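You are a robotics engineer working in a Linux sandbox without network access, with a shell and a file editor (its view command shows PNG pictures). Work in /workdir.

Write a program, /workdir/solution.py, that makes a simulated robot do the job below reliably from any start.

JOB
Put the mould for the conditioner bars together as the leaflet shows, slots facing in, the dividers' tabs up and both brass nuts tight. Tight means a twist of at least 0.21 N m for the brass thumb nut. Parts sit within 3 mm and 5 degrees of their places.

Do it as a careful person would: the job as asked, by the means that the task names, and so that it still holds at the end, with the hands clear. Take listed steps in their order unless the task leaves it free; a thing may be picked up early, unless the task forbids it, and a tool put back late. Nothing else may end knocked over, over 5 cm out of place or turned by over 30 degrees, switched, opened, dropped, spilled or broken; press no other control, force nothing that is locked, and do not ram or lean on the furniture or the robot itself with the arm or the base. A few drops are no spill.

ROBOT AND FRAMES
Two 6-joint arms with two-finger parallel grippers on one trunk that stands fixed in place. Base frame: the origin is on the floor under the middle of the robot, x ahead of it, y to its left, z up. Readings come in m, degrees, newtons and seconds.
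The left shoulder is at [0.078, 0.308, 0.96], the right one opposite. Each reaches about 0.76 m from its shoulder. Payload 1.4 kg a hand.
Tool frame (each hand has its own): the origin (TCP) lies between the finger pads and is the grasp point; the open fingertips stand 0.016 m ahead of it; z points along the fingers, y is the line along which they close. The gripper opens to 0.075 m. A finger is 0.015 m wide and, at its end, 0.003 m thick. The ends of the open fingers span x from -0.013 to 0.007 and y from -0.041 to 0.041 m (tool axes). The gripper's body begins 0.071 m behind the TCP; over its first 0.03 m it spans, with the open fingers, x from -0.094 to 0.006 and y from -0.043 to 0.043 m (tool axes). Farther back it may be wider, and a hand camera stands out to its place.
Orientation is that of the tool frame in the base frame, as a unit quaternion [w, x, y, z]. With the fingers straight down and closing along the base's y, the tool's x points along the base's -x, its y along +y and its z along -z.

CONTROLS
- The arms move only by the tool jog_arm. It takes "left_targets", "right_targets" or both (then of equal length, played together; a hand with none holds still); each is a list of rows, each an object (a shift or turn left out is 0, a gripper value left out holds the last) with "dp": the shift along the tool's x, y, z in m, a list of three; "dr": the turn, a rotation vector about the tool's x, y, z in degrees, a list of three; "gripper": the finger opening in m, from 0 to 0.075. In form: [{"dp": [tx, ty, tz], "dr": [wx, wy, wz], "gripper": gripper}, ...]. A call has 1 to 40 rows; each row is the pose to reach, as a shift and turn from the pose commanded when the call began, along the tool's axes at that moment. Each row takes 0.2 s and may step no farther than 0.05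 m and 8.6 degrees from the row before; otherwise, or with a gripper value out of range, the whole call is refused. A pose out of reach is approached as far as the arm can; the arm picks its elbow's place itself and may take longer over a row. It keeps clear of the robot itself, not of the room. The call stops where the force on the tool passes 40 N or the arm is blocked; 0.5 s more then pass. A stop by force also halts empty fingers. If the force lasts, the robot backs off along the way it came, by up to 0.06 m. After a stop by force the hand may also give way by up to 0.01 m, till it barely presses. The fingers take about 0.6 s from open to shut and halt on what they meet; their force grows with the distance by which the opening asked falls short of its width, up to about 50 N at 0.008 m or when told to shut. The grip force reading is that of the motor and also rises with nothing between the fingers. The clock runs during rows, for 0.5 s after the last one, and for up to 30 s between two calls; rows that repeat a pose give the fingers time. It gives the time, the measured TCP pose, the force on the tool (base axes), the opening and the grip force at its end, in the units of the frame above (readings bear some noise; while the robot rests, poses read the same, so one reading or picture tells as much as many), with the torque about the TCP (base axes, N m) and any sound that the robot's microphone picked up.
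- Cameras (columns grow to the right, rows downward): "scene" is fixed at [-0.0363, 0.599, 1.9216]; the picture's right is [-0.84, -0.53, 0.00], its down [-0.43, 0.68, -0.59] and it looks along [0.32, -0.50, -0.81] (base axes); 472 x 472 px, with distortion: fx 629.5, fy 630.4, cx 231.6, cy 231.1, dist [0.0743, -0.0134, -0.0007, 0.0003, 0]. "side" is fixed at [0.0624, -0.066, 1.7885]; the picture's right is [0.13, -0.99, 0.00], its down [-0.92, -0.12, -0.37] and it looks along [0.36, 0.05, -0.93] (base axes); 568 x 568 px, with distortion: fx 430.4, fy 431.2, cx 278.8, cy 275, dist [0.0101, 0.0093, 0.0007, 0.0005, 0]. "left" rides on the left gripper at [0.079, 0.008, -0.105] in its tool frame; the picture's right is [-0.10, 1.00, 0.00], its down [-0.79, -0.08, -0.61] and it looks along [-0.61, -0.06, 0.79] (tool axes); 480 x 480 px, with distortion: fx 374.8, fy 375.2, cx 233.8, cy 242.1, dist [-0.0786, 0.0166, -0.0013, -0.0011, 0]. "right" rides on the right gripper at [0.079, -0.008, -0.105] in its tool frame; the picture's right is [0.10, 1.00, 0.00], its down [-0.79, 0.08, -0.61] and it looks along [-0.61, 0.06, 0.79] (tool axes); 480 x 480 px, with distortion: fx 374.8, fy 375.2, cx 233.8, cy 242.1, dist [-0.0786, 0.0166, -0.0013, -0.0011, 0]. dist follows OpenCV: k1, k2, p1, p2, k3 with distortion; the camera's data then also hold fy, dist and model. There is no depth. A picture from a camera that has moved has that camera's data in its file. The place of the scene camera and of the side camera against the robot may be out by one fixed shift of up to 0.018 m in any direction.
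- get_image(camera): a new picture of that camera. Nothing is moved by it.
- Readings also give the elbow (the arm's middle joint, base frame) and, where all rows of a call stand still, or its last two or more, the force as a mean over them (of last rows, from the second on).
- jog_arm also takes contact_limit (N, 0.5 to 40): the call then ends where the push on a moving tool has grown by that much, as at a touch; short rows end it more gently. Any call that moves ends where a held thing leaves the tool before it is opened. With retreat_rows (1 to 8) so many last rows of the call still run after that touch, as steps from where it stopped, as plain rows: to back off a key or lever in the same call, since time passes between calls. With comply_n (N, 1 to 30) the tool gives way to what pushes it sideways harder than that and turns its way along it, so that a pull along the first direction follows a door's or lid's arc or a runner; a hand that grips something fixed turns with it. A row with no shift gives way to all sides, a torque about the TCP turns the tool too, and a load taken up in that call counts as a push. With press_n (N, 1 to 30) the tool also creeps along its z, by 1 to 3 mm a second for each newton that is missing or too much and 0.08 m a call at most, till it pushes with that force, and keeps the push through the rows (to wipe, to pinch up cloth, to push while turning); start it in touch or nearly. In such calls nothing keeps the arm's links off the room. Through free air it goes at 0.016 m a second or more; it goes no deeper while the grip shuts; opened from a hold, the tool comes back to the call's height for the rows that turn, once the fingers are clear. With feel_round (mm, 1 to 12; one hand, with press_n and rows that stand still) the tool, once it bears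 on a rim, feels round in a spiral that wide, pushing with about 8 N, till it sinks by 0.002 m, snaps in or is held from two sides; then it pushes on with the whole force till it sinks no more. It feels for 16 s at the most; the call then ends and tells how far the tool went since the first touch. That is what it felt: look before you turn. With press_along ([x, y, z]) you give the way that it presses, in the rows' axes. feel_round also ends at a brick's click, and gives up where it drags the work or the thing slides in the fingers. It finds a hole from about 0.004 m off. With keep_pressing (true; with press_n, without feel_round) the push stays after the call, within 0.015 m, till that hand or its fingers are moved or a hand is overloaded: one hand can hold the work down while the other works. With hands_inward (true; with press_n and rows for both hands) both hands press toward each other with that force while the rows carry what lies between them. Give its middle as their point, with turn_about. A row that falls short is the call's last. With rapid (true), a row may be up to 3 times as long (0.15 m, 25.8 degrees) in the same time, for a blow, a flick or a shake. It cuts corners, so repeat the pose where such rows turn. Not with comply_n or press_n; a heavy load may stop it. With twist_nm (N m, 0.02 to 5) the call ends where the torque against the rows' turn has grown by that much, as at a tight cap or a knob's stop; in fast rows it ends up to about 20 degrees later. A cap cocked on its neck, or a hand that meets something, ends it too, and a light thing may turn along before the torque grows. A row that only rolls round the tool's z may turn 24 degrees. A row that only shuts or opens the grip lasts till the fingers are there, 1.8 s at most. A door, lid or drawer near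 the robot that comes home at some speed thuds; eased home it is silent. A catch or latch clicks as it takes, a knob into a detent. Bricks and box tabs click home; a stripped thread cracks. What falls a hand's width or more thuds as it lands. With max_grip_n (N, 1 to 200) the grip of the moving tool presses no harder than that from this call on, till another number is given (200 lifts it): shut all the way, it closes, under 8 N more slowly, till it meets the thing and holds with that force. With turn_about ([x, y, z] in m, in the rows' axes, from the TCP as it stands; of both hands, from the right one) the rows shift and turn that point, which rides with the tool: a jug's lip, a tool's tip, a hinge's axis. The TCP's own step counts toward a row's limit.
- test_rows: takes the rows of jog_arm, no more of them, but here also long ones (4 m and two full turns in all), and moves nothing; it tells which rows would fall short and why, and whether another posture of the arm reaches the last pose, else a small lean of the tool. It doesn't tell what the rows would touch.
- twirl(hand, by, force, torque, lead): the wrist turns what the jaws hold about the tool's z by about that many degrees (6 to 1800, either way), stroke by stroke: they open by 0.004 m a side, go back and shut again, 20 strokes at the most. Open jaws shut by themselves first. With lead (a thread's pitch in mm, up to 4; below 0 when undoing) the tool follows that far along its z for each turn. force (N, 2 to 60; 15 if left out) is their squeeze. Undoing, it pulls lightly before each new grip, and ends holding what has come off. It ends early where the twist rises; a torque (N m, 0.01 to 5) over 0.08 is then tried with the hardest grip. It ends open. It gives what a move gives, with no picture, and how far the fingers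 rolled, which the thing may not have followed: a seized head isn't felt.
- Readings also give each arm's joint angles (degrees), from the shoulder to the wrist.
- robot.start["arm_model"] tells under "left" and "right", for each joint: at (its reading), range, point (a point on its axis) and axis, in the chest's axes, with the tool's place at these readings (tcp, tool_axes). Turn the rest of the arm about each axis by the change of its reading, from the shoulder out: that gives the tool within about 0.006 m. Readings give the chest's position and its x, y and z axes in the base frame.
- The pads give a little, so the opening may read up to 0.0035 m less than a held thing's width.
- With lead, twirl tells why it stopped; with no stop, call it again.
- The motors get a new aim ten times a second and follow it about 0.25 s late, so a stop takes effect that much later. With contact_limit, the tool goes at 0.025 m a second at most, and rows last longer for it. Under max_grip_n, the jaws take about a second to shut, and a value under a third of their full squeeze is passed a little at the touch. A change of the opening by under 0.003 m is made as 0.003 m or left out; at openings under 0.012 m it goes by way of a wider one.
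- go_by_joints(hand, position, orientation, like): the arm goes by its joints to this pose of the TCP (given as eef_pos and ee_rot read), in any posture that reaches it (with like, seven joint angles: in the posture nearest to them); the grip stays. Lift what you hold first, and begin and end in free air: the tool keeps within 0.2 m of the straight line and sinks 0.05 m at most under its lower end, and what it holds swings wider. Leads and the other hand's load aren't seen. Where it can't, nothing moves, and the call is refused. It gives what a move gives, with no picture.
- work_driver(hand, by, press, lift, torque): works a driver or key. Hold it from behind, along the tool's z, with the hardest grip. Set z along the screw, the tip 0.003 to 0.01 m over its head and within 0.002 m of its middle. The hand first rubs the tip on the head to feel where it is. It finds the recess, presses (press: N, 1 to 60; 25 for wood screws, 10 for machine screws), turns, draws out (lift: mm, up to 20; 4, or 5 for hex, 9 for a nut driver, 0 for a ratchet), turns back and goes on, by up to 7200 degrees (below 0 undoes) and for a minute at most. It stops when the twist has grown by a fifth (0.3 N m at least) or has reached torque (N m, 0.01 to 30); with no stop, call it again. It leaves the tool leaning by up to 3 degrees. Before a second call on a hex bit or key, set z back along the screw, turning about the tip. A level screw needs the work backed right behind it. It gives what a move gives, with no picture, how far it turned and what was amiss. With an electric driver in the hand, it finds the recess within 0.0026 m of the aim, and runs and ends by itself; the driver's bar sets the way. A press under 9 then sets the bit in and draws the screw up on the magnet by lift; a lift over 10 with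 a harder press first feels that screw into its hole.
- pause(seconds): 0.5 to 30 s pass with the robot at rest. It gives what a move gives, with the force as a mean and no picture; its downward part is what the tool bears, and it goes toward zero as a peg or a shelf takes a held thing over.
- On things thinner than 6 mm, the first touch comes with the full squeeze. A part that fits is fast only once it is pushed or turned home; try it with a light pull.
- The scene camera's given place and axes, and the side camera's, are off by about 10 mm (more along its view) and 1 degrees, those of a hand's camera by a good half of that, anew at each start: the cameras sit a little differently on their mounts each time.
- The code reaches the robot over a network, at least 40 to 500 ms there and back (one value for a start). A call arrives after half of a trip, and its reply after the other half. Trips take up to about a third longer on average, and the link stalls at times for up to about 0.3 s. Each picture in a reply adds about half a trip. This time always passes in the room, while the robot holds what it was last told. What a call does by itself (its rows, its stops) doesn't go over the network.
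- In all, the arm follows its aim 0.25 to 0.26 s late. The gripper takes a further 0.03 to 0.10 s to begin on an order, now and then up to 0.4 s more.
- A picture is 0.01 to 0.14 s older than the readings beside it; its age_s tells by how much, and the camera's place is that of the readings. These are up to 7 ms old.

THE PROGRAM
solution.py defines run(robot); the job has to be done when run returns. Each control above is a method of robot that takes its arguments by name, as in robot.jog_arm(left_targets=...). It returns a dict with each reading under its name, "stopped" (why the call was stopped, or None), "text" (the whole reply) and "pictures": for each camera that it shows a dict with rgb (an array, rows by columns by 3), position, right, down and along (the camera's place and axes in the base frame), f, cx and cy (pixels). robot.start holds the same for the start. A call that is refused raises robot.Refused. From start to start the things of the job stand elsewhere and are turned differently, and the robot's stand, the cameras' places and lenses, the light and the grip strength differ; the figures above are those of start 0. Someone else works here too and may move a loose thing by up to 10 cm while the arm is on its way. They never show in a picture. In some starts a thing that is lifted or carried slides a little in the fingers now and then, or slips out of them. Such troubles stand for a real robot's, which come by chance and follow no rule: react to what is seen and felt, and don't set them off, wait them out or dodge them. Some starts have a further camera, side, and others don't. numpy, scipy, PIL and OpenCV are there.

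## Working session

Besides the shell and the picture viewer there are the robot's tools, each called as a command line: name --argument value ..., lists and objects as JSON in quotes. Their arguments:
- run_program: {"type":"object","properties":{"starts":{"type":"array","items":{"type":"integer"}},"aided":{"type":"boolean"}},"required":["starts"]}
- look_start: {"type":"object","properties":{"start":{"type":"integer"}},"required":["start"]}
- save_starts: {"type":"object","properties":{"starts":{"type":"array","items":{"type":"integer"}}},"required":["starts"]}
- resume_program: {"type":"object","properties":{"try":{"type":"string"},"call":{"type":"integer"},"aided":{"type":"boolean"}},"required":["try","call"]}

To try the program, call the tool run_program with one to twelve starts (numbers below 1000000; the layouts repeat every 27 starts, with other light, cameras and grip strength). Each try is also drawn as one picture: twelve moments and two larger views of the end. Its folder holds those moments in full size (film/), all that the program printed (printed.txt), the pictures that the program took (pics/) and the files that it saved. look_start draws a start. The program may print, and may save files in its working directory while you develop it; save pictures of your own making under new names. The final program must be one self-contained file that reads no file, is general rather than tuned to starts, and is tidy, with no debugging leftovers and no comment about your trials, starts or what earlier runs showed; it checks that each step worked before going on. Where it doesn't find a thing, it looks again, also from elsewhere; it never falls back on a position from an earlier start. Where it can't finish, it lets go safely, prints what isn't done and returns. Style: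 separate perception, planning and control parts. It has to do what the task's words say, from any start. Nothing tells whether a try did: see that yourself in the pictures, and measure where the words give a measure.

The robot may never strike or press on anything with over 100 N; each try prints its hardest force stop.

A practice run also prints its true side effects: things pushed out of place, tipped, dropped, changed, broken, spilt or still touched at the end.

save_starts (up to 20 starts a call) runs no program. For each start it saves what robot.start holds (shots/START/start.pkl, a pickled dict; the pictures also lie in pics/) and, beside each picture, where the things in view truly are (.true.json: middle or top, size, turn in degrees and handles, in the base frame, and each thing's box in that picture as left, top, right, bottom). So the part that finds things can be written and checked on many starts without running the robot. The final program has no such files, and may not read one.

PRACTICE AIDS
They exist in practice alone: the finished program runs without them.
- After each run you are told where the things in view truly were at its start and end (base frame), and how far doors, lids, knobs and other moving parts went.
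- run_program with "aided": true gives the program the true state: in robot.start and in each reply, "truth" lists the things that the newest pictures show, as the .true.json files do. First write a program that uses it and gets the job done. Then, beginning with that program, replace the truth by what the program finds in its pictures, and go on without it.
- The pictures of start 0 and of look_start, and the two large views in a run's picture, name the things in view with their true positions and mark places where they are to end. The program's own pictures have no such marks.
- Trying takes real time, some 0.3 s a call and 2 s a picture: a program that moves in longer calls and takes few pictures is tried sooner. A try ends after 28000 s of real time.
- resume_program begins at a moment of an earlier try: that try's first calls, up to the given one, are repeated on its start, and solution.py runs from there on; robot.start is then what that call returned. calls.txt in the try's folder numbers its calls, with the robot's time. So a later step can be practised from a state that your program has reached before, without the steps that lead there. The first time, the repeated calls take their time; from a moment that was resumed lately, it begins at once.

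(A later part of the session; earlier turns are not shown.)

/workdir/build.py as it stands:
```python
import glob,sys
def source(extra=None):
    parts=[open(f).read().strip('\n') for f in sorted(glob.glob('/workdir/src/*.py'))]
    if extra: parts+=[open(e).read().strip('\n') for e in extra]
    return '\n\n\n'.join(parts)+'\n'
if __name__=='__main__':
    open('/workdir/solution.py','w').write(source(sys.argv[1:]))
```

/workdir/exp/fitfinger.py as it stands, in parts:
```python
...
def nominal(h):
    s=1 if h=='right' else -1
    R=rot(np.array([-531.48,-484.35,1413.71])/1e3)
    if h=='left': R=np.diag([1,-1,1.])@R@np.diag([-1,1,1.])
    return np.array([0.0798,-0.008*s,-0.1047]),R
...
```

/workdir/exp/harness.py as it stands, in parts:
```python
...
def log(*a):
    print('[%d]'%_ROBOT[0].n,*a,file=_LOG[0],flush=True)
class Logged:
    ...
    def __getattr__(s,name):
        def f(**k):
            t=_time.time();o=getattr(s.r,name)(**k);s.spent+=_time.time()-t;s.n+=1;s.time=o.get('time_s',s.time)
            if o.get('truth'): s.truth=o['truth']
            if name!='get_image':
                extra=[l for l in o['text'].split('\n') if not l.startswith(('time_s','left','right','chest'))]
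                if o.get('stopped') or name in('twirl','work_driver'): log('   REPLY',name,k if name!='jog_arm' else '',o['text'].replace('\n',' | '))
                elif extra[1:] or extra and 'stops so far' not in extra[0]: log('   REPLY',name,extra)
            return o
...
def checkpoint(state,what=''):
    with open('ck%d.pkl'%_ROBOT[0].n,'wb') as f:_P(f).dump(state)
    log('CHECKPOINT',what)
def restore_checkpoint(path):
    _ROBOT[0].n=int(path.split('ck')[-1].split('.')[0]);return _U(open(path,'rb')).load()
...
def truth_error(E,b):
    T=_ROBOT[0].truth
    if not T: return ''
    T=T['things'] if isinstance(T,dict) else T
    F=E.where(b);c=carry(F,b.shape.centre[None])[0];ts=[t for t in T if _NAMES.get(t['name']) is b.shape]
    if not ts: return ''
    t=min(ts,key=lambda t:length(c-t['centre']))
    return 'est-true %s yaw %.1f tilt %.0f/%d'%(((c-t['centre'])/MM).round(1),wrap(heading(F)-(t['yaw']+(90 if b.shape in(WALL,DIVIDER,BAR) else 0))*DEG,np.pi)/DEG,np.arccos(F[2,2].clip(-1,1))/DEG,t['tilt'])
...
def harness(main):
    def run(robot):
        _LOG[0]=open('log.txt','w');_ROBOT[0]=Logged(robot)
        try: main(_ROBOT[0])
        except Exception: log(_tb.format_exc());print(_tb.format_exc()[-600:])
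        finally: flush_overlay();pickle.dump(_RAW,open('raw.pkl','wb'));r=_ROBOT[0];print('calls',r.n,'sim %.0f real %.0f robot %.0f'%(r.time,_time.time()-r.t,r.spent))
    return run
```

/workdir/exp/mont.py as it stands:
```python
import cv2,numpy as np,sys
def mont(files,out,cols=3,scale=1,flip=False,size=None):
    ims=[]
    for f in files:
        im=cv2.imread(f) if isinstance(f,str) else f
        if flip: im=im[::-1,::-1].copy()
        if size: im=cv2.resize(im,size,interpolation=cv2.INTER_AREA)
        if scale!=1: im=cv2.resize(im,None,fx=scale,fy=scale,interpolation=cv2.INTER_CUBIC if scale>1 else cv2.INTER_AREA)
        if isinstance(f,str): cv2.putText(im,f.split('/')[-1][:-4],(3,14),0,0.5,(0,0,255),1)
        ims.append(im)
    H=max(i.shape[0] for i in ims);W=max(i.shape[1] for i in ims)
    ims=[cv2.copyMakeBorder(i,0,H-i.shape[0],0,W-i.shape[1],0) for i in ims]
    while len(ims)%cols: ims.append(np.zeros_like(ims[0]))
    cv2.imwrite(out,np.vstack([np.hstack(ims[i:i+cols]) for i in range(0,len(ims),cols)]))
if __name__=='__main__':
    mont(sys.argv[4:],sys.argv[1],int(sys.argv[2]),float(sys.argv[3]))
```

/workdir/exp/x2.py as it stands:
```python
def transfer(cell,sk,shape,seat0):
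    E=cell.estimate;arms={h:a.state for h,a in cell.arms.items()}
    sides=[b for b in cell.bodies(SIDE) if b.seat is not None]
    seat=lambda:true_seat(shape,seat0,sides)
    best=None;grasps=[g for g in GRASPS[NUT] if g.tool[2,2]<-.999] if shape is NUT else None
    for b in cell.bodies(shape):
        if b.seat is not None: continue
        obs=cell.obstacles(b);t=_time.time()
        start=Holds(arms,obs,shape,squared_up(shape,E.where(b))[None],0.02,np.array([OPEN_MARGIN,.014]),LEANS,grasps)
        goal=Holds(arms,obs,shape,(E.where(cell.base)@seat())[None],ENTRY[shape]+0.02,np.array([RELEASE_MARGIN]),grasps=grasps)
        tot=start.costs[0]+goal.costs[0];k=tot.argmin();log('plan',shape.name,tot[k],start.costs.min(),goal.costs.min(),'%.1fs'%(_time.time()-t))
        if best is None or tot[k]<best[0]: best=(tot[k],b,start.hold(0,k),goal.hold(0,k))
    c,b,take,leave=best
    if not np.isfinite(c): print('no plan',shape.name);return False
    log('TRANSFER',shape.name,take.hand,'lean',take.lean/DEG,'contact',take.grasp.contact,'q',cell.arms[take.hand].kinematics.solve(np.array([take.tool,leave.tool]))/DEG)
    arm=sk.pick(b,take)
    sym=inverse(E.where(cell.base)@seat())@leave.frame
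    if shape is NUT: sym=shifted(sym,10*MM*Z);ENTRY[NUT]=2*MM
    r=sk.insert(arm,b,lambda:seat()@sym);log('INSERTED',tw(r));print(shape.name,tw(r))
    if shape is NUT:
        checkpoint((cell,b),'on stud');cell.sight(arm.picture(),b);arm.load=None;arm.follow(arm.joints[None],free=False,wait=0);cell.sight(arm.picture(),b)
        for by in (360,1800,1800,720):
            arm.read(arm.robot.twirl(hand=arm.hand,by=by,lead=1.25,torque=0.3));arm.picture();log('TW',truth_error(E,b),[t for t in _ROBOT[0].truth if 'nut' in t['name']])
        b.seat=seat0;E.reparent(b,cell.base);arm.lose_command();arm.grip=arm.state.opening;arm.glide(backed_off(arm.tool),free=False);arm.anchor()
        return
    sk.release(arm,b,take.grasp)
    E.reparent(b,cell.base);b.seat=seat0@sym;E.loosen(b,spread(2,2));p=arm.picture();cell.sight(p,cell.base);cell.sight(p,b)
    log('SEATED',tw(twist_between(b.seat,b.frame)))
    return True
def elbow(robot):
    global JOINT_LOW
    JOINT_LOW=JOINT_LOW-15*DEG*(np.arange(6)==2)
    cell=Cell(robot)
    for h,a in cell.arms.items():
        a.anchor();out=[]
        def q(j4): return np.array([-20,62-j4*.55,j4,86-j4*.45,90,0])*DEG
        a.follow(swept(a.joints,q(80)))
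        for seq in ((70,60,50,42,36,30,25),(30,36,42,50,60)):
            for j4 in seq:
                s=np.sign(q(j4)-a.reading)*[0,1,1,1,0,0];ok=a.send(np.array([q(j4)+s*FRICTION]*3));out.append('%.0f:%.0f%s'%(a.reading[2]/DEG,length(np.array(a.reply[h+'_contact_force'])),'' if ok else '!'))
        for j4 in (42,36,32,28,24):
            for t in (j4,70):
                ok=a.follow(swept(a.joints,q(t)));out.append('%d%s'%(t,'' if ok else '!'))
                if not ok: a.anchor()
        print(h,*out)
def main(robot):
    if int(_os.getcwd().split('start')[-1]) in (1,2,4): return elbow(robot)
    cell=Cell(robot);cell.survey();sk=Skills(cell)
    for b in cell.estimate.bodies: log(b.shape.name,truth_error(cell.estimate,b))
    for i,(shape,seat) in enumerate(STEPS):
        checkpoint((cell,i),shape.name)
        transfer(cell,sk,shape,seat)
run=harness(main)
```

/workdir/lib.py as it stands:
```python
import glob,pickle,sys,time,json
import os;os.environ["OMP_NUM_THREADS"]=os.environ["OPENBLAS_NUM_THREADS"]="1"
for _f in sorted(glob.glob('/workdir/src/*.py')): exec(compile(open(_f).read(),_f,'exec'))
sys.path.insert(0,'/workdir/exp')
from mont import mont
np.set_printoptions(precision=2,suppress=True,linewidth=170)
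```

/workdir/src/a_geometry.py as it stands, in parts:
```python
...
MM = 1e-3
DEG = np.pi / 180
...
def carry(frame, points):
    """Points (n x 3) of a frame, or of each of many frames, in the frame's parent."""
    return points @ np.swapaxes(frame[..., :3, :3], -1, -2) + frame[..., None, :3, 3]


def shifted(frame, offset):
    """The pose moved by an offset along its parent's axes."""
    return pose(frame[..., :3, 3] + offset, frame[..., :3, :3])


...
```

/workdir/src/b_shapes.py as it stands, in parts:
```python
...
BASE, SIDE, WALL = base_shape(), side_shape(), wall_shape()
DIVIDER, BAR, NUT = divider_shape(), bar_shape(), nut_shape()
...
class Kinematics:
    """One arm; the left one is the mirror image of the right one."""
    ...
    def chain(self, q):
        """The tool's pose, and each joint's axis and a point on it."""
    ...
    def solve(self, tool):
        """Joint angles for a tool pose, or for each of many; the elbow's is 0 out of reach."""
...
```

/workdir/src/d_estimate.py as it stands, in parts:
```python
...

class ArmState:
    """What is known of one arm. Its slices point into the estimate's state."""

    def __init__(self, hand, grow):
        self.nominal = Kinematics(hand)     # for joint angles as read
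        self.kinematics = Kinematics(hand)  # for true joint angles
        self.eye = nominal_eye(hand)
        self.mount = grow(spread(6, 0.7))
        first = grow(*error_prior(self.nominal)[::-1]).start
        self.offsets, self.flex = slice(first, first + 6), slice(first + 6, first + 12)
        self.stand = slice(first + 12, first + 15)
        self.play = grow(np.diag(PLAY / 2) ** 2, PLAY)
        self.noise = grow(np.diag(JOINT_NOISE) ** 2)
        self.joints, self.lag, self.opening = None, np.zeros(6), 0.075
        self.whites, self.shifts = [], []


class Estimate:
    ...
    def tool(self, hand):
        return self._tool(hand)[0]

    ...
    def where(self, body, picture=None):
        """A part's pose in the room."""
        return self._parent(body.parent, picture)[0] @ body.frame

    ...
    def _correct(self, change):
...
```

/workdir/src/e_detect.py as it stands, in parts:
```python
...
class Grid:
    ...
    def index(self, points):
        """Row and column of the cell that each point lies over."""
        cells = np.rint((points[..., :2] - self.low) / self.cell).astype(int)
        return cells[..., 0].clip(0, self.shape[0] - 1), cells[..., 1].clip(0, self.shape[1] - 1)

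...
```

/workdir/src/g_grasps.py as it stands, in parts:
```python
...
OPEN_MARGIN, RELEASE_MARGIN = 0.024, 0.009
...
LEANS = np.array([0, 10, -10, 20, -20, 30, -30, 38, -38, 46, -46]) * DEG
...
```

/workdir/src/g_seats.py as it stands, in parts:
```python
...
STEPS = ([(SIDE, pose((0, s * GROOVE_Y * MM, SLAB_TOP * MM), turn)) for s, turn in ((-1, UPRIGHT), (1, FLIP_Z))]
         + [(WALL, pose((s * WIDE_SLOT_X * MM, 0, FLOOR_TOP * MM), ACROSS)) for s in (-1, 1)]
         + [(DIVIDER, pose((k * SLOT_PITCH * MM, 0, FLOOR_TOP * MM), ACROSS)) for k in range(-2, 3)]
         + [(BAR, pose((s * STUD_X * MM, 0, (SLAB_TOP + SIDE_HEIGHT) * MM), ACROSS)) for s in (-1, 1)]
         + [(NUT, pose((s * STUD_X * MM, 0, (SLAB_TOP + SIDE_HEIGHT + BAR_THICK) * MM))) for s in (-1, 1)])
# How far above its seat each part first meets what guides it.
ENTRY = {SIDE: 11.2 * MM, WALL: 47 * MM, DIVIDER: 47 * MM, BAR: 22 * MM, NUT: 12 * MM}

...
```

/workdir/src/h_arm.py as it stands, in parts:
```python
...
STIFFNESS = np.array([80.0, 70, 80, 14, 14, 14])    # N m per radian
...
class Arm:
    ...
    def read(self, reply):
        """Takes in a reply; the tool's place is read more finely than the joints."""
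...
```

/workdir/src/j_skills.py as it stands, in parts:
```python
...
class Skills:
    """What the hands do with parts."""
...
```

```bash
cd /workdir && ls runs | tail -12; ls runs/009_start20 | head -40; grep -n "CHECKPOINT\|no plan\|^.*plan " runs/009_start20/log.txt | tail -20; tail -3 runs/009_start20/calls.txt; cat > t26.py <<'EOF'
from lib import *
np.set_printoptions(precision=2,suppress=True)
for r in sorted(glob.glob('runs/010*')):
    R=pickle.load(open(r+'/raw.pkl','rb'));print(r)
    for hand,c,d,m,rd,load,lead,n in R:
        if not load: continue
        k=Kinematics(hand);t,a,p=k.chain(rd);ce=carry(t@load[1],SIDE.centre[None]);tq=np.cross(a,ce-p)[...,2]
        miss=c-rd-lead[:,0]-d*lead[:,1]
        print(hand[0],n,'miss',(miss/DEG)[1:5],'ff',(tq*2/STIFFNESS/DEG)[1:5],'ok',((abs(d)==1)&m)[1:5]*d[1:5])
EOF
python t26.py
```

```text
009_start20
009_start5
010_start0
010_start1
010_start2
010_start20
010_start5
010_start9
011_start5
012_start2
012_start5
013_start5
calls.txt
ck121.pkl
ck140.pkl
ck157.pkl
ck173.pkl
ck190.pkl
ck208.pkl
ck227.pkl
ck52.pkl
ck82.pkl
ck99.pkl
film
film.png
log.txt
ov
pics
printed.txt
solution.py
244:[157] CHECKPOINT divider
245:[157] plan divider 0.3746181323807784 0.02546388030432243 0.32704678452063785 0.0s
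246:[157] plan divider 0.3751463348370074 0.02599208276055142 0.32704678452063785 0.0s
247:[157] plan divider 0.37655924307077515 0.027404990994319228 0.32704678452063785 0.0s
248:[157] plan divider 0.3654058761535965 0.016251624077140526 0.32704678452063785 0.0s
283:[173] CHECKPOINT divider
284:[173] plan divider 0.3951432653296602 0.025463696971411792 0.33376926279846 0.0s
285:[173] plan divider 0.3943227368560344 0.025997166843149913 0.33376926279846 0.0s
286:[173] plan divider 0.39384957624580563 0.027411080404478733 0.33376926279846 0.0s
322:[190] CHECKPOINT divider
323:[190] plan divider 0.40799667218344443 0.025464254041612823 0.33721267028287993 0.0s
324:[190] plan divider 0.4071765115802558 0.025915350040905158 0.33721267028287993 0.0s
361:[208] CHECKPOINT divider
362:[208] plan divider 0.46323194974216136 0.016398310368458572 0.2851544581036457 0.0s
400:[227] CHECKPOINT clamp bar
401:[227] plan clamp bar inf 0.017876910819625058 inf 0.1s
402:[227] plan clamp bar inf 0.0133967152488839 inf 0.1s
403:[227] CHECKPOINT clamp bar
404:[227] plan clamp bar inf 0.017876910819625058 inf 0.1s
405:[227] plan clamp bar inf 0.0133967152488839 inf 0.1s
225 389.3 s jog_arm
226 391.7 s jog_arm
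227 391.8 s get_image
runs/010_start0
r 66 miss [-0.47  0.18 -1.51  0.22] ff [-0.67 -0.48 -1.16  0.02] ok [ 0.  1. -1.  1.]
r 68 miss [-0.39 -0.33 -1.63  0.19] ff [-0.67 -0.47 -1.2   0.02] ok [ 1.  1. -1.  0.]
r 70 miss [-0.65 -0.36 -1.06 -0.03] ff [-0.67 -0.47 -1.21  0.02] ok [-0. -0. -1.  0.]
r 71 miss [-0.75 -0.43 -1.19  0.1 ] ff [-0.67 -0.47 -1.21  0.01] ok [-0. -0.  0. -1.]
runs/010_start1
runs/010_start2
runs/010_start20
l 62 miss [ 0.3   0.19 -0.51 -0.86] ff [-0.86 -0.42 -0.35 -0.69] ok [ 1.  0. -0.  0.]
l 64 miss [-0.25 -0.9   0.03 -0.73] ff [-0.86 -0.42 -0.33 -0.7 ] ok [ 1.  1. -1. -0.]
l 66 miss [-0.71 -0.58 -0.38 -0.65] ff [-0.86 -0.42 -0.33 -0.7 ] ok [-0.  0.  0.  0.]
l 68 miss [-0.92 -0.33 -0.62 -0.95] ff [-0.86 -0.41 -0.31 -0.7 ] ok [-0.  0.  1. -0.]
l 69 miss [-0.84 -0.33 -0.5  -0.93] ff [-0.86 -0.42 -0.32 -0.71] ok [-0.  0. -1. -1.]
l 70 miss [-0.87 -0.23 -0.53 -0.52] ff [-0.86 -0.42 -0.33 -0.71] ok [-0.  0. -0.  0.]
l 71 miss [-0.81 -0.01 -0.54 -0.4 ] ff [-0.86 -0.42 -0.35 -0.71] ok [-0.  0. -1.  0.]
l 72 miss [-0.88 -0.48 -0.05 -0.22] ff [-0.86 -0.42 -0.34 -0.7 ] ok [-0.  0.  0.  0.]
l 73 miss [-0.87 -0.6  -0.05 -0.68] ff [-0.86 -0.42 -0.34 -0.7 ] ok [-0.  0.  0.  0.]
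runs/010_start5
l 62 miss [ 0.03 -0.59 -0.05  1.74] ff [-0.86 -0.41 -0.29  1.24] ok [ 1.  0. -0. -1.]
l 64 miss [-0.16 -0.59 -0.2   1.35] ff [-0.86 -0.41 -0.3   1.26] ok [ 1.  1. -1.  1.]
l 66 miss [-0.84  0.26 -0.76  1.27] ff [-0.87 -0.41 -0.31  1.26] ok [-0.  0.  0.  0.]
l 68 miss [-0.86 -0.38 -0.17  1.03] ff [-0.87 -0.41 -0.32  1.26] ok [-0.  0.  0. -0.]
runs/010_start9
```

```bash
cd /workdir && python - <<'EOF'
s=open('src/d_estimate.py').read()
s=s.replace('''class ArmState:
    """What is known of one arm.''','''class TrueKinematics(Kinematics):
    """An arm with its errors. Both its readings and its real joints must keep their limits."""

    def __init__(self, hand):
        super().__init__(hand)
        self.nominal = Kinematics(hand)

    def room(self, q):
        return np.minimum(super().room(q), self.nominal.room(self.nominal.solve(self.tool(q))))


class ArmState:
    """What is known of one arm.''')
s=s.replace('''        self.nominal = Kinematics(hand)     # for joint angles as read
        self.kinematics = Kinematics(hand)  # for true joint angles
''','''        self.nominal = Kinematics(hand)         # for joint angles as read
        self.kinematics = TrueKinematics(hand)  # for true joint angles
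''')
open('src/d_estimate.py','w').write(s)
s=open('src/g_seats.py').read()
s=s.replace("BAR: 22 * MM, NUT: 12 * MM","BAR: 20 * MM, NUT: 10 * MM")
open('src/g_seats.py','w').write(s)
x=open('exp/x2.py').read()
x=x[:x.index('def elbow')]
x+='''
def main(robot):
    cell,i=restore_checkpoint('/workdir/runs/009_start20/ck227.pkl');E=cell.estimate
    for h,a in cell.arms.items():
        a.load=None;k=TrueKinematics(h);a.kinematics=a.state.kinematics=k;a.nominal.limits=k.nominal.limits
    cell.base.frame=shifted(cell.base.frame,-2*MM*Z);E._correct(0*E.values)
    for b in E.bodies:
        if b.parent is cell.base: b.frame=shifted(b.frame,2*MM*Z);b.seat=shifted(b.seat,2*MM*Z)
    sk=Skills(cell)
    for b in cell.estimate.bodies: log(b.shape.name,truth_error(cell.estimate,b))
    for i,(shape,seat) in list(enumerate(STEPS))[9:]:
        checkpoint((cell,i),shape.name)
        transfer(cell,sk,shape,seat)
run=harness(main)
'''
open('exp/x4.py','w').write(x)
EOF
cat > t27.py <<'EOF'
exec(open('ck.py').read().split("if __name__")[0])
cell,i=restore_checkpoint('/workdir/runs/009_start20/ck227.pkl');E=cell.estimate
print(vars(cell.arms['left']).keys(),vars(cell).keys())
for b in E.bodies: print(b.shape.name,E.where(b)[:3,3]/MM,E.where(b)[2,2],b.parent is cell.base)
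EOF
python t27.py; python build.py exp/harness.py exp/x4.py
```

```text
dict_keys(['robot', 'hand', 'estimate', 'state', 'kinematics', 'nominal', 'lead', 'lead_doubt', 'grip', 'reading', 'reply', 'command']) dict_keys(['estimate', 'arms', 'finder', 'base', 'backdrop', 'table'])
base [465.72 -21.31 740.24] 0.9999949792845981 False
side [500.98 -25.81 759.68] 0.999997042017995 True
side [429.14 -17.48 760.12] 0.9999949591641591 True
end wall [474.83  54.14 770.98] 0.9998747046821002 True
end wall [454.66 -96.68 769.79] 0.9998770175937584 True
divider [469.57  26.16 768.81] 0.999986538891275 True
divider [466.71   1.73 768.17] 0.9999783671248088 True
divider [459.53 -67.39 768.03] 0.9997593508020977 True
divider [464.54 -21.59 768.75] 0.9999957201444277 True
divider [461.55 -45.77 768.64] 0.9999887034935488 True
clamp bar [466.71 400.94 756.63] 0.9999818495640681 False
clamp bar [352.71 299.77 752.28] 0.9946200517558653 False
nut [424.19 175.06 746.48] 0.9999499521525553 False
nut [364.81 164.81 745.11] 0.5556372031704399 False
holder [ 419.67 -279.85  748.19] 0.9999904559528621 False
holder [ 415.33 -230.53  747.92] 0.9999853436827038 False
holder [ 432.59 -430.75  748.26] 0.999942901470801 False
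holder [ 428.5  -380.88  748.13] 0.9999701191941235 False
holder [ 423.65 -330.94  748.3 ] 0.9999784545959217 False
```

resume_program --try "009_start20" --call 227 --aided true

```text
start 20: the program ran to its end; ended at 518 s after 59 calls; force stops 0; side effects: none; picture: runs/014_start20/film.png
truly, at the start (base frame, m): mould base middle [0.465, -0.021, 0.787], turned 83.0 degrees; slotted side middle [0.626, 0.385, 0.775], turned 95.0 degrees; end wall middle [0.563, -0.256, 0.771], turned -85.0 degrees; clamp bar middle [0.466, 0.398, 0.757], turned 70.0 degrees; slotted side middle [0.58, 0.366, 0.775], turned 98.0 degrees; end wall middle [0.569, -0.325, 0.771], turned -85.0 degrees; clamp bar middle [0.352, 0.297, 0.754], turned 143.0 degrees; pink divider middle [0.415, -0.229, 0.783], turned -85.0 degrees; pink divider middle [0.419, -0.278, 0.783], turned -85.0 degrees; pink divider middle [0.424, -0.328, 0.783], turned -85.0 degrees; pink divider middle [0.428, -0.378, 0.783], turned -85.0 degrees; pink divider middle [0.433, -0.428, 0.783], turned -85.0 degrees; brass thumb nut middle [0.357, 0.162, 0.752], turned -71.0 degrees; brass thumb nut middle [0.424, 0.173, 0.758], turned 24.0 degrees; parts board middle [0.509, 0.304, 0.744], turned -85.0 degrees; parts board middle [0.483, -0.323, 0.751], turned -85.0 degrees
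truly, at the end (base frame, m): mould base middle [0.465, -0.021, 0.787], turned 83.0 degrees; slotted side middle [0.429, -0.017, 0.788], turned 83.0 degrees; end wall middle [0.456, -0.096, 0.792], turned -96.0 degrees; clamp bar middle [0.466, 0.399, 0.757], turned 69.0 degrees; slotted side middle [0.501, -0.026, 0.788], turned -97.0 degrees; end wall middle [0.474, 0.053, 0.792], turned -96.0 degrees; clamp bar middle [0.352, 0.298, 0.754], turned 144.0 degrees; pink divider middle [0.462, -0.045, 0.804], turned -96.0 degrees; pink divider middle [0.459, -0.069, 0.804], turned -97.0 degrees; pink divider middle [0.471, 0.026, 0.804], turned -97.0 degrees; pink divider middle [0.467, 0.002, 0.804], turned -97.0 degrees; pink divider middle [0.465, -0.022, 0.804], turned -97.0 degrees; brass thumb nut middle [0.458, 0.077, 0.782], turned -100.0 degrees; brass thumb nut middle [0.639, 0.004, 0.75], turned 61.0 degrees; parts board middle [0.509, 0.306, 0.744], turned -85.0 degrees; parts board middle [0.483, -0.323, 0.751], turned -85.0 degrees
no plan clamp bar
no plan clamp bar
nut [ 0.5 -0.1 -0.1] [0.1 0.  0.3]
nut [ 0.  -0.1 -0. ] [-0.1 -0.  -0. ]
calls 286 sim 518 real 329 robot 323
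```

```bash
cd /workdir && cut -c1-420 runs/014_start20/log.txt | sed -n '13,200p' | grep -v "follow" | sed 's/| left_eef.*left_grip_width/| left_grip_width/' | cut -c1-330
```

```text
[227] nut est-true [ 0.3  2.1 -1.5] yaw -25.3 tilt 1/0
[227] nut est-true [-0.4  1.3 -1.3] yaw 80.6 tilt 56/55
[227] holder 
[227] holder 
[227] holder 
[227] holder 
[227] holder 
[227] CHECKPOINT clamp bar
[227] plan clamp bar inf 0.018596544299366954 inf 0.2s
[227] plan clamp bar inf 0.0133967152488839 inf 0.2s
[227] CHECKPOINT clamp bar
[227] plan clamp bar inf 0.018596544299366954 inf 0.2s
[227] plan clamp bar inf 0.0133967152488839 inf 0.2s
[227] CHECKPOINT nut
[227] plan nut 0.8795960559127349 0.01643454662270839 0.15982935090872263 0.1s
[227] plan nut 0.931111388466225 0.682827072625884 0.15982935090872263 0.1s
[227] TRANSFER nut right lean 20.0 contact [0.   0.   0.01] q [[ 57.21  66.38  52.68  41.26  88.81 -91.94]
 [ 18.75  38.43  82.96  58.79  89.96  85.51]]
[229]   sight nut True n 91 e0.97 col0.88 con0.55 s2.3 shift [-2.1  1.2  2.3] [ 0.5 -0.2  0.2] est-true [-1.7  2.  -1.3] yaw -25.2 tilt 1/0
[229]   settle [-2.4  1.2  1.8] [ 0.1 -0.3  0.1] -> [-2.4  1.2  1.8] [ 0.1 -0.3  0.1] 1.0
[233]   settle [-2.1  0.  -3.7] [-0.3  0.3  0.1] -> [ 0.3  1.2 -1.4] [-1.1 -2.2 -0.6] 1.2
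[234]   grip 0.0 -> 0.0292 21.2 moved [0.7 0.7 0. ] [ 0.2 -0.2 -0. ]
[236]   sight nut False n 87 e0.35 col0.92 con0.31 s1.6 shift [0. 0. 0.] [0. 0. 0.] est-true [-0.2  3.8 -1.2] yaw -53.8 tilt 20/0
[239]   sight base True n197 e0.83 col0.83 con0.19 s1.0 shift [-0.3  0.2 -0.7] [0.  0.1 0. ] est-true [ 0.9 -0.3 -1.3] yaw 0.2 tilt 0/0
[239]   sight side True n164 e0.88 col0.65 con0.47 s2.1 shift [ 0.2 -0.   0.5] [ 0.1 -0.  -0. ] est-true [ 0.   0.1 -0.8] yaw 0.2 tilt 0/0
[239]   sight side True n 83 e0.64 col0.90 con0.81 s0.9 shift [ 0. -0.  0.] [-0.  0. -0.] est-true [ 0.1 -0.5 -0.4] yaw 0.3 tilt 0/0
[239]   sight nut False n 85 e0.36 col0.95 con0.39 s2.0 shift [0. 0. 0.] [0. 0. 0.] est-true [ 0.2 -2.7 -3.3] yaw -52.8 tilt 0/20
[241]   sight base True n199 e0.86 col1.00 con0.20 s0.3 shift [ 0.1 -0.  -0.1] [ 0. -0. -0.] est-true [ 0.9 -0.3 -1.3] yaw 0.2 tilt 0/0
[241]   sight side True n156 e0.86 col0.66 con0.41 s1.8 shift [ 0.1 -0.   0.4] [ 0. -0. -0.] est-true [ 0.1  0.1 -0.8] yaw 0.2 tilt 0/0
[241]   sight side True n 85 e0.66 col0.89 con0.82 s1.0 shift [ 0.  -0.   0.1] [-0.  0. -0.] est-true [ 0.1 -0.5 -0.4] yaw 0.3 tilt 0/0
[241]   sight nut False n 90 e0.34 col0.96 con0.42 s1.6 shift [0. 0. 0.] [0. 0. 0.] est-true [-0.5 -2.9 -3.3] yaw -52.5 tilt 1/21
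[242]   settle [-1.5  0.1 -0. ] [-0.   0.3 -0.3] -> [-0.   0.4  0. ] [-0.2  0.  -1.8] 0.6
[243]   sight base True n194 e0.84 col1.00 con0.19 s0.5 shift [-0.1 -0.1 -0.1] [ 0.  0. -0.] est-true [ 0.9 -0.3 -1.3] yaw 0.2 tilt 0/0
[243]   sight side True n158 e0.85 col0.66 con0.46 s1.2 shift [0.  0.  0.3] [ 0. -0.  0.] est-true [ 0.1  0.1 -0.8] yaw 0.2 tilt 0/0
[243]   sight side True n 86 e0.78 col0.93 con0.77 s0.8 shift [-0.1 -0.   0.2] [0. 0. 0.] est-true [ 0.1 -0.6 -0.3] yaw 0.3 tilt 0/0
[243]   sight nut False n 85 e0.32 col0.96 con0.43 s1.4 shift [0. 0. 0.] [0. 0. 0.] est-true [ 0.2 -3.  -3.3] yaw -52.0 tilt 1/21
[243]   settle [-0.2  0.1  0. ] [-0.2  0.2 -1.8] -> [-0.2  0.1  0. ] [-0.2  0.2 -1.8] 0.4
[245] INSERTED [ 0.5 -0.1 -0.1] [0.1 0.  0.3]
[245] CHECKPOINT on stud
[246]   sight nut False n 83 e0.33 col0.98 con0.48 s1.3 shift [0. 0. 0.] [0. 0. 0.] est-true [-0.7 -3.  -4. ] yaw -52.5 tilt 0/19
[248]   sight nut False n 84 e0.32 col0.96 con0.49 s1.4 shift [0. 0. 0.] [0. 0. 0.] est-true [-0.6 -3.3 -4.1] yaw -52.5 tilt 0/19
[249]    REPLY twirl {'hand': 'right', 'by': 360, 'lead': 1.25, 'torque': 0.3} time_s: 448.4 | left_grip_width: 0.0228 | left_grip_force: 0.1 | left_joint angles: [-36.9, 14.8, 0.0, 91.8, 72.3, 87.9, -29.1] | left_elbow: 
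[250] TW est-true [-182.7 -124.8   89.5] yaw 57.7 tilt 0/0 [{'name': 'brass thumb nut', 'centre': [0.357, 0.162, 0.752], 'size': [0.028, 0.028, 0.02], 'yaw': -71.0, 'tilt': 55, 'foot_top_z': [0.732, 0.772]}, {'name': 'brass thumb nut', 'centre': [0.639, 0.004, 0.75], 'size': [0.028, 0.028, 0.02], 'yaw': 61.0, 'tilt': 0, 'foot_to
[251]    REPLY twirl {'hand': 'right', 'by': 1800, 'lead': 1.25, 'torque': 0.3} time_s: 450.6 | left_grip_width: 0.0228 | left_grip_force: 0.2 | left_joint angles: [-36.9, 14.8, 0.0, 91.8, 72.3, 87.9, -29.1] | left_elbow:
[252] TW est-true [-182.8 -124.8   89.4] yaw 57.7 tilt 0/0 [{'name': 'brass thumb nut', 'centre': [0.357, 0.162, 0.752], 'size': [0.028, 0.028, 0.02], 'yaw': -71.0, 'tilt': 55, 'foot_top_z': [0.732, 0.772]}, {'name': 'brass thumb nut', 'centre': [0.639, 0.004, 0.75], 'size': [0.028, 0.028, 0.02], 'yaw': 61.0, 'tilt': 0, 'foot_to
[253]    REPLY twirl {'hand': 'right', 'by': 1800, 'lead': 1.25, 'torque': 0.3} time_s: 452.8 | left_grip_width: 0.0228 | left_grip_force: 0.1 | left_joint angles: [-36.9, 14.8, 0.0, 91.8, 72.3, 87.9, -29.1] | left_elbow:
[254] TW est-true [-182.7 -124.9   89.5] yaw 57.7 tilt 0/0 [{'name': 'brass thumb nut', 'centre': [0.357, 0.162, 0.752], 'size': [0.028, 0.028, 0.02], 'yaw': -71.0, 'tilt': 55, 'foot_top_z': [0.732, 0.772]}, {'name': 'brass thumb nut', 'centre': [0.639, 0.004, 0.75], 'size': [0.028, 0.028, 0.02], 'yaw': 61.0, 'tilt': 0, 'foot_to
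[255]    REPLY twirl {'hand': 'right', 'by': 720, 'lead': 1.25, 'torque': 0.3} time_s: 455.0 | left_grip_width: 0.0228 | left_grip_force: 0.0 | left_joint angles: [-36.9, 14.8, 0.0, 91.8, 72.3, 87.9, -29.1] | left_elbow: 
[256] TW est-true [-182.7 -124.9   89.4] yaw 57.7 tilt 0/0 [{'name': 'brass thumb nut', 'centre': [0.357, 0.162, 0.752], 'size': [0.028, 0.028, 0.02], 'yaw': -71.0, 'tilt': 55, 'foot_top_z': [0.732, 0.772]}, {'name': 'brass thumb nut', 'centre': [0.639, 0.004, 0.75], 'size': [0.028, 0.028, 0.02], 'yaw': 61.0, 'tilt': 0, 'foot_to
[258] CHECKPOINT nut
[258] plan nut 1.0158519844840852 0.682334686847983 0.2494763301509007 0.1s
[258] TRANSFER nut left lean 46.0 contact [0.   0.   0.01] q [[ 50.35  43.68 116.81  30.34 125.39 -71.62]
 [ 33.34  48.4   66.51  65.24  89.89 -93.43]]
[261]   sight nut True n 95 e0.88 col0.94 con0.70 s2.4 shift [-0.5 -3.3  0.5] [-0.4  0.6 -0.1] est-true [-1.1 -0.8 -1.1] yaw 80.7 tilt 56/55
[261]   settle [ 0.1 -2.3  1.4] [ 0.5 -0.3 -0.1] -> [ 0.1 -2.3  1.4] [ 0.5 -0.3 -0.1] 0.8
[263]   settle [-0.5  1.7 -0.4] [ 0.6 -0.1  0.2] -> [-0.7  1.1 -0. ] [ 0.8 -0.3 -0. ] 0.9
[264]   grip 0.0 -> 0.0284 26.3 moved [ 0.4 -0.   0.1] [ 0.  -0.1 -0.1]
[266]   sight nut False n 84 e0.27 col0.86 con0.35 s1.1 shift [0. 0. 0.] [0. 0. 0.] est-true [-1.   1.6 -3.2] yaw -55.0 tilt 37/56
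[268]   sight base True n225 e0.77 col0.70 con0.31 s0.9 shift [-0.1 -0.9  0.1] [-0.1 -0.  -0.1] est-true [ 0.9 -0.3 -1.3] yaw 0.2 tilt 0/0
[268]   sight side True n227 e0.89 col0.95 con0.76 s3.9 shift [0.5 0.  0.1] [-0.  0. -0.] est-true [ 0.1  0.  -0.8] yaw 0.2 tilt 0/0
[268]   sight side True n 94 e0.67 col0.71 con0.75 s1.5 shift [ 0.1 -0.  -0.2] [-0.  0. -0.] est-true [ 0.2 -0.6 -0.4] yaw 0.3 tilt 0/0
[268]   sight nut False n 82 e0.28 col0.86 con0.37 s1.4 shift [0. 0. 0.] [0. 0. 0.] est-true [-2.1  1.4 -3.6] yaw -66.0 tilt 0/33
[270]   sight base True n227 e0.77 col0.71 con0.30 s1.0 shift [-0.2 -0.6  0.2] [-0.1 -0.  -0. ] est-true [ 0.9 -0.3 -1.3] yaw 0.2 tilt 0/0
[270]   sight side True n220 e0.85 col0.94 con0.77 s3.9 shift [0.4 0.1 0.3] [-0.  0. -0.] est-true [ 0.2  0.  -0.8] yaw 0.2 tilt 0/0
[270]   sight side True n115 e0.70 col0.77 con0.76 s1.5 shift [ 0.1 -0.  -0.1] [0. 0. 0.] est-true [ 0.2 -0.5 -0.4] yaw 0.3 tilt 0/0
[270]   sight nut False n 83 e0.26 col0.90 con0.43 s0.9 shift [0. 0. 0.] [0. 0. 0.] est-true [-1.2  1.2 -3. ] yaw -65.7 tilt 1/34
[270]   settle [-0.  -0.2  0. ] [ 0.1  0.1 -0.1] -> [-0.  -0.2  0. ] [ 0.1  0.1 -0.1] 0.4
[271]   sight base True n222 e0.79 col0.69 con0.32 s1.2 shift [-0.4 -0.1 -0.1] [ 0.  0. -0.] est-true [ 0.9 -0.3 -1.3] yaw 0.2 tilt 0/0
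[271]   sight side True n221 e0.81 col0.95 con0.77 s3.7 shift [0.4 0.  0.2] [-0. -0. -0.] est-true [ 0.2  0.  -0.8] yaw 0.2 tilt 0/0
[271]   sight side True n116 e0.69 col0.76 con0.72 s1.0 shift [ 0.1 -0.  -0. ] [0. 0. 0.] est-true [ 0.3 -0.5 -0.4] yaw 0.3 tilt 0/0
[271]   sight nut False n 85 e0.26 col0.91 con0.51 s1.6 shift [0. 0. 0.] [0. 0. 0.] est-true [-1.2  1.2 -2.9] yaw -65.7 tilt 1/34
[271]   settle [ 0.  -0.3  0. ] [ 0.1  0.1 -0.1] -> [ 0.  -0.3  0. ] [ 0.1  0.1 -0.1] 0.5
[273] INSERTED [ 0.  -0.1 -0. ] [-0.1 -0.  -0. ]
[273] CHECKPOINT on stud
[274]   sight nut False n 82 e0.30 col0.94 con0.43 s2.7 shift [0. 0. 0.] [0. 0. 0.] est-true [-1.8  1.1 -3.6] yaw -65.9 tilt 0/33
[276]   sight nut False n 82 e0.28 col0.93 con0.37 s2.2 shift [0. 0. 0.] [0. 0. 0.] est-true [-1.9  0.8 -3.5] yaw -66.0 tilt 0/33
[277]    REPLY twirl {'hand': 'left', 'by': 360, 'lead': 1.25, 'torque': 0.3} time_s: 507.7 | left_grip_width: 0.0 | left_grip_force: 5.6 | left_joint angles: [32.0, 50.6, 0.0, 60.8, 67.3, 86.7, -92.1] | left_elbow: [0.2503, 
[278] TW est-true [27.9  2.2 57.9] yaw -21.9 tilt 1/90 [{'name': 'brass thumb nut', 'centre': [0.458, 0.077, 0.782], 'size': [0.028, 0.028, 0.02], 'yaw': -100.0, 'tilt': 90, 'foot_top_z': [0.762, 0.801]}, {'name': 'brass thumb nut', 'centre': [0.639, 0.004, 0.75], 'size': [0.028, 0.028, 0.02], 'yaw': 61.0, 'tilt': 0, 'foot_top_z
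[279]    REPLY twirl {'hand': 'left', 'by': 1800, 'lead': 1.25, 'torque': 0.3} time_s: 509.9 | left_grip_width: 0.0 | left_grip_force: 5.4 | left_joint angles: [32.0, 50.6, 0.0, 60.8, 67.3, 86.7, -92.1] | left_elbow: [0.2
[280] TW est-true [27.8  2.2 57.7] yaw -21.9 tilt 1/90 [{'name': 'brass thumb nut', 'centre': [0.458, 0.077, 0.782], 'size': [0.028, 0.028, 0.02], 'yaw': -100.0, 'tilt': 90, 'foot_top_z': [0.762, 0.801]}, {'name': 'brass thumb nut', 'centre': [0.639, 0.004, 0.75], 'size': [0.028, 0.028, 0.02], 'yaw': 61.0, 'tilt': 0, 'foot_top_z
[281]    REPLY twirl {'hand': 'left', 'by': 1800, 'lead': 1.25, 'torque': 0.3} time_s: 512.1 | left_grip_width: 0.0 | left_grip_force: 5.5 | left_joint angles: [32.0, 50.6, 0.0, 60.8, 67.3, 86.7, -92.1] | left_elbow: [0.250
[282] TW est-true [27.8  2.2 57.7] yaw -21.9 tilt 1/90 [{'name': 'brass thumb nut', 'centre': [0.458, 0.077, 0.782], 'size': [0.028, 0.028, 0.02], 'yaw': -100.0, 'tilt': 90, 'foot_top_z': [0.762, 0.801]}, {'name': 'brass thumb nut', 'centre': [0.639, 0.004, 0.75], 'size': [0.028, 0.028, 0.02], 'yaw': 61.0, 'tilt': 0, 'foot_top_z
[283]    REPLY twirl {'hand': 'left', 'by': 720, 'lead': 1.25, 'torque': 0.3} time_s: 514.3 | left_grip_width: 0.0 | left_grip_force: 5.7 | left_joint angles: [32.0, 50.7, 0.0, 60.8, 67.3, 86.7, -92.1] | left_elbow: [0.
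[284] TW est-true [28.   2.1 57.7] yaw -21.9 tilt 1/90 [{'name': 'brass thumb nut', 'centre': [0.458, 0.077, 0.782], 'size': [0.028, 0.028, 0.02], 'yaw': -100.0, 'tilt': 90, 'foot_top_z': [0.762, 0.801]}, {'name': 'brass thumb nut', 'centre': [0.639, 0.004, 0.75], 'size': [0.028, 0.028, 0.02], 'yaw': 61.0, 'tilt': 0, 'foot_top_z
```

View /workdir/runs/014_start20/film.png

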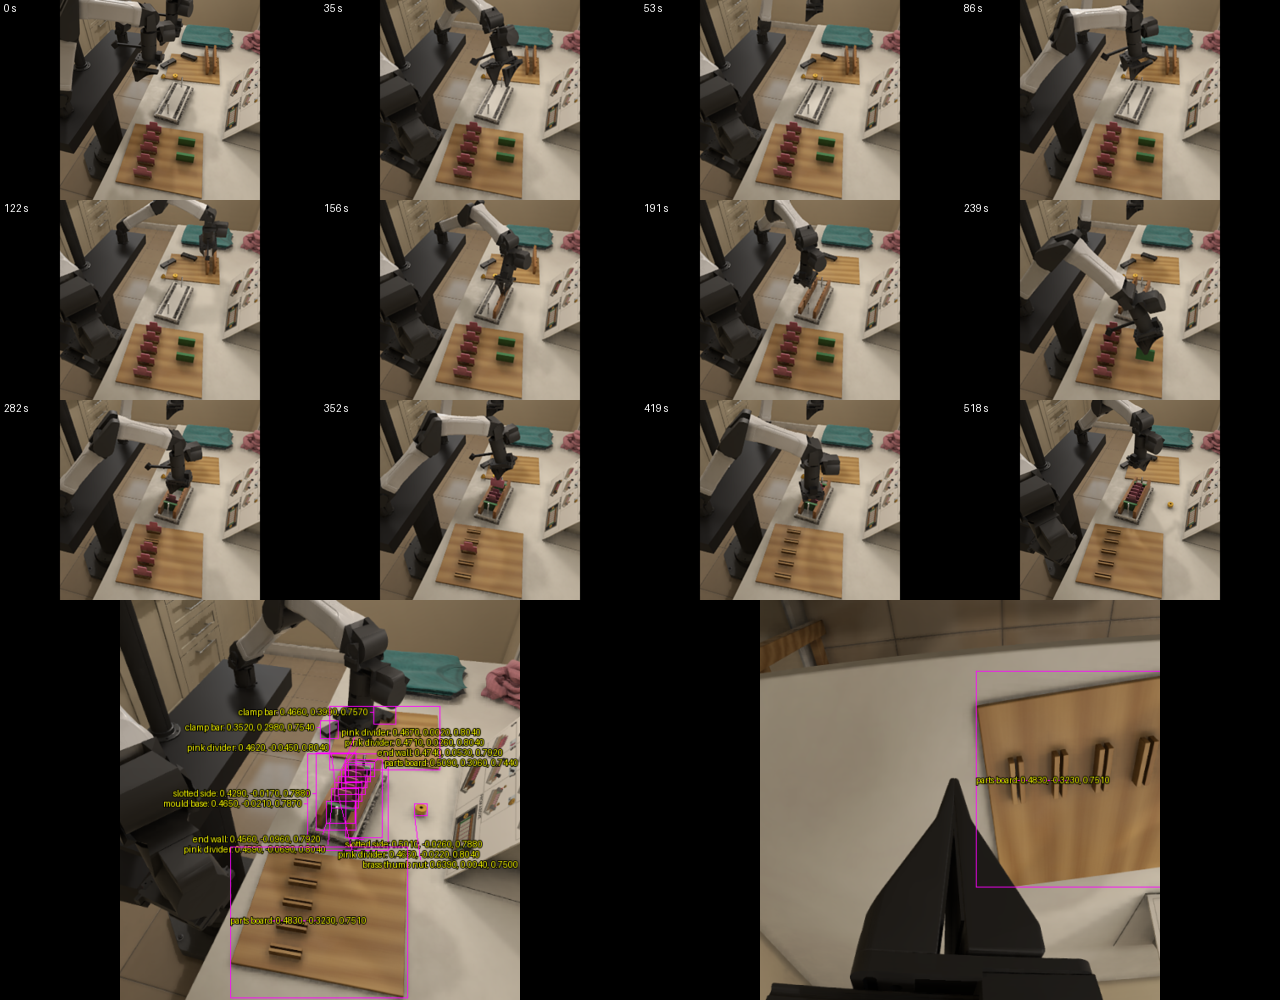

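```bash
cd /workdir && grep "REPLY twirl" runs/014_start20/log.txt | sed -n '1p;2p;5p' | sed 's/| left_eef.*right_eef_pos/| right_eef_pos/; s/| chest position.*\]\]//' | cut -c1-900; grep -n "\[24[5-9]\].*follow" runs/014_start20/log.txt | cut -c1-250; python ck.py 014_start20 229 236 246 250
```

```text
[249]    REPLY twirl {'hand': 'right', 'by': 360, 'lead': 1.25, 'torque': 0.3} time_s: 448.4 | right_eef_pos: [0.4569, -0.1164, 0.8593] | right_ee_rot: [0.019, 0.522, 0.853, 0.01] | right_contact_force: [-0.8, -0.1, -1.1] | right_mean force: [-0.91, -0.13, 0.07] | right_moment: [0.01, -0.03, 0.0] | right_grip_width: 0.0 | right_grip_force: 41.8 | right_joint angles: [19.4, 39.4, 0.0, 78.9, 59.4, 90.9, 82.4] | right_elbow: [0.237, -0.2379, 1.1639]  | fingers rolled: 0.0 | strokes: 0 | stopped: the grip shut on nothing
[251]    REPLY twirl {'hand': 'right', 'by': 1800, 'lead': 1.25, 'torque': 0.3} time_s: 450.6 | right_eef_pos: [0.4569, -0.1164, 0.8593] | right_ee_rot: [0.019, 0.522, 0.853, 0.01] | right_contact_force: [-0.1, 0.0, 0.5] | right_mean force: [-0.66, -0.41, 0.35] | right_moment: [0.02, 0.03, -0.01] | right_grip_width: 0.0 | right_grip_force: 41.4 | right_joint angles: [19.4, 39.4, 0.0, 78.9, 59.4, 90.9, 82.4] | right_elbow: [0.237, -0.2379, 1.1639]  | fingers rolled: 0.0 | strokes: 0 | stopped: the jaws are shut, and hold nothing
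[277]    REPLY twirl {'hand': 'left', 'by': 360, 'lead': 1.25, 'torque': 0.3} time_s: 507.7 | right_eef_pos: [0.299, -0.4974, 0.9613] | right_ee_rot: [0.026, 0.103, 0.994, 0.002] | right_contact_force: [-0.3, 0.7, -0.2] | right_mean force: [0.11, -0.24, 0.03] | right_moment: [0.03, 0.03, 0.01] | right_grip_width: 0.0 | right_grip_force: 42.1 | right_joint angles: [-37.0, 14.8, 0.0, 91.6, 71.1, 88.3, -25.0] | right_elbow: [0.1301, -0.3529, 1.2151]  | fingers rolled: 0.0 | strokes: 0 | stopped: the grip shut on nothing
60:[245]    follow r d [ 0.06 -0.16  0.68 -0.61  0.12  1.88] miss [-0.08 -0.01 -0.41  0.37 -0.11 -0.36] [ 0.5 -0.2  1.9] [0.1 0.  0.3] F [0.0, 0.0, -0.2] w 0.0292
64:[247]    follow r d [0. 0. 0. 0. 0. 0.] miss [ 0.05  0.09 -0.17  0.09  0.12 -0.09] [0.2 0.1 0. ] [-0.1 -0.   0.1] F [0.2, -0.4, -1.1] w 0.0292
```

View /workdir/v/a.png

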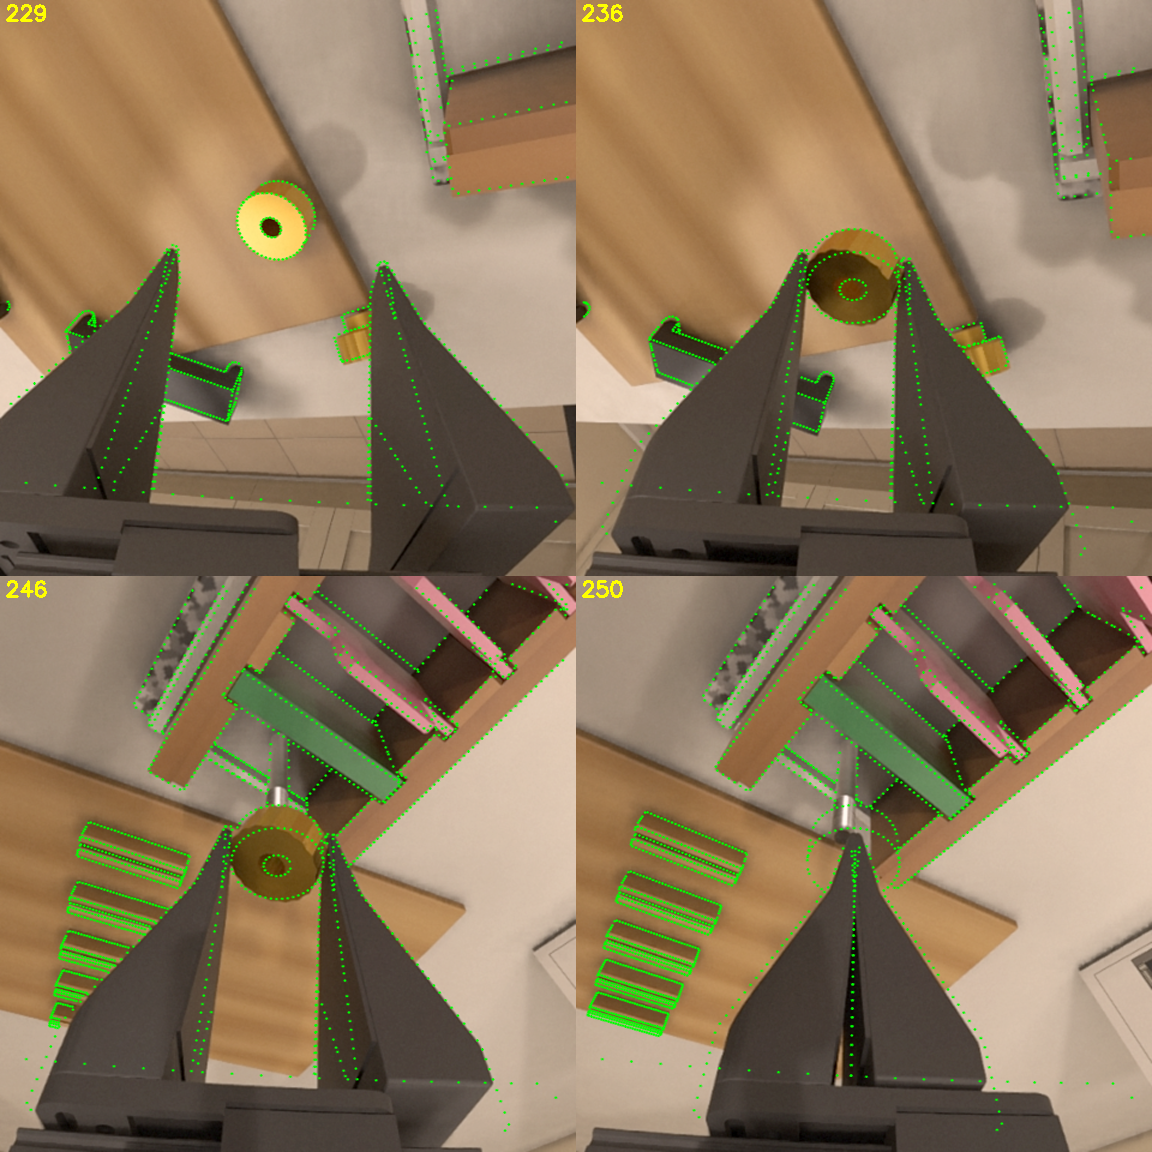

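```bash
cd /workdir && python - <<'EOF'
x=open('exp/x4.py').read()
x=x.replace("np.array([OPEN_MARGIN,.014]),LEANS,grasps)","np.array([OPEN_MARGIN,.014]),LEANS[:1],grasps)")
x=x.replace("b.frame=shifted(b.frame,2*MM*Z);b.seat=shifted(b.seat,2*MM*Z)","b.seat=shifted(b.seat,2*MM*Z);b.frame=shifted(b.frame,(b.seat[2,3]-b.frame[2,3])*Z) if b.shape is SIDE else b.seat")
x=x.replace("sym=shifted(sym,10*MM*Z);ENTRY[NUT]=2*MM","sym=shifted(sym,8*MM*Z);ENTRY[NUT]=2*MM")
x=x.replace("[9:]:","[9:11]+[(12,STEPS[12])]:")
x=x.replace("        if b.seat is not None: continue\n","        if b.seat is not None or E.where(b)[2,2]<.9: continue\n")
x=x.replace("[t for t in _ROBOT[0].truth if 'nut' in t['name']])","[t for t in _ROBOT[0].truth if 'nut' in t['name']][-1])")
open('exp/x4.py','w').write(x)
h=open('exp/harness.py').read()
h=h.replace("o['text'].replace('\\n',' | '))","' | '.join(l for l in o['text'].split('\\n') if not l.startswith(('chest','left_el','right_el',{'left':'right','right':'left'}[k.get('hand') or ('left' if 'left_targets' in k else 'right')]))))")
open('exp/harness.py','w').write(h)
EOF
python build.py exp/harness.py exp/x4.py
```

```text
(no output)
```

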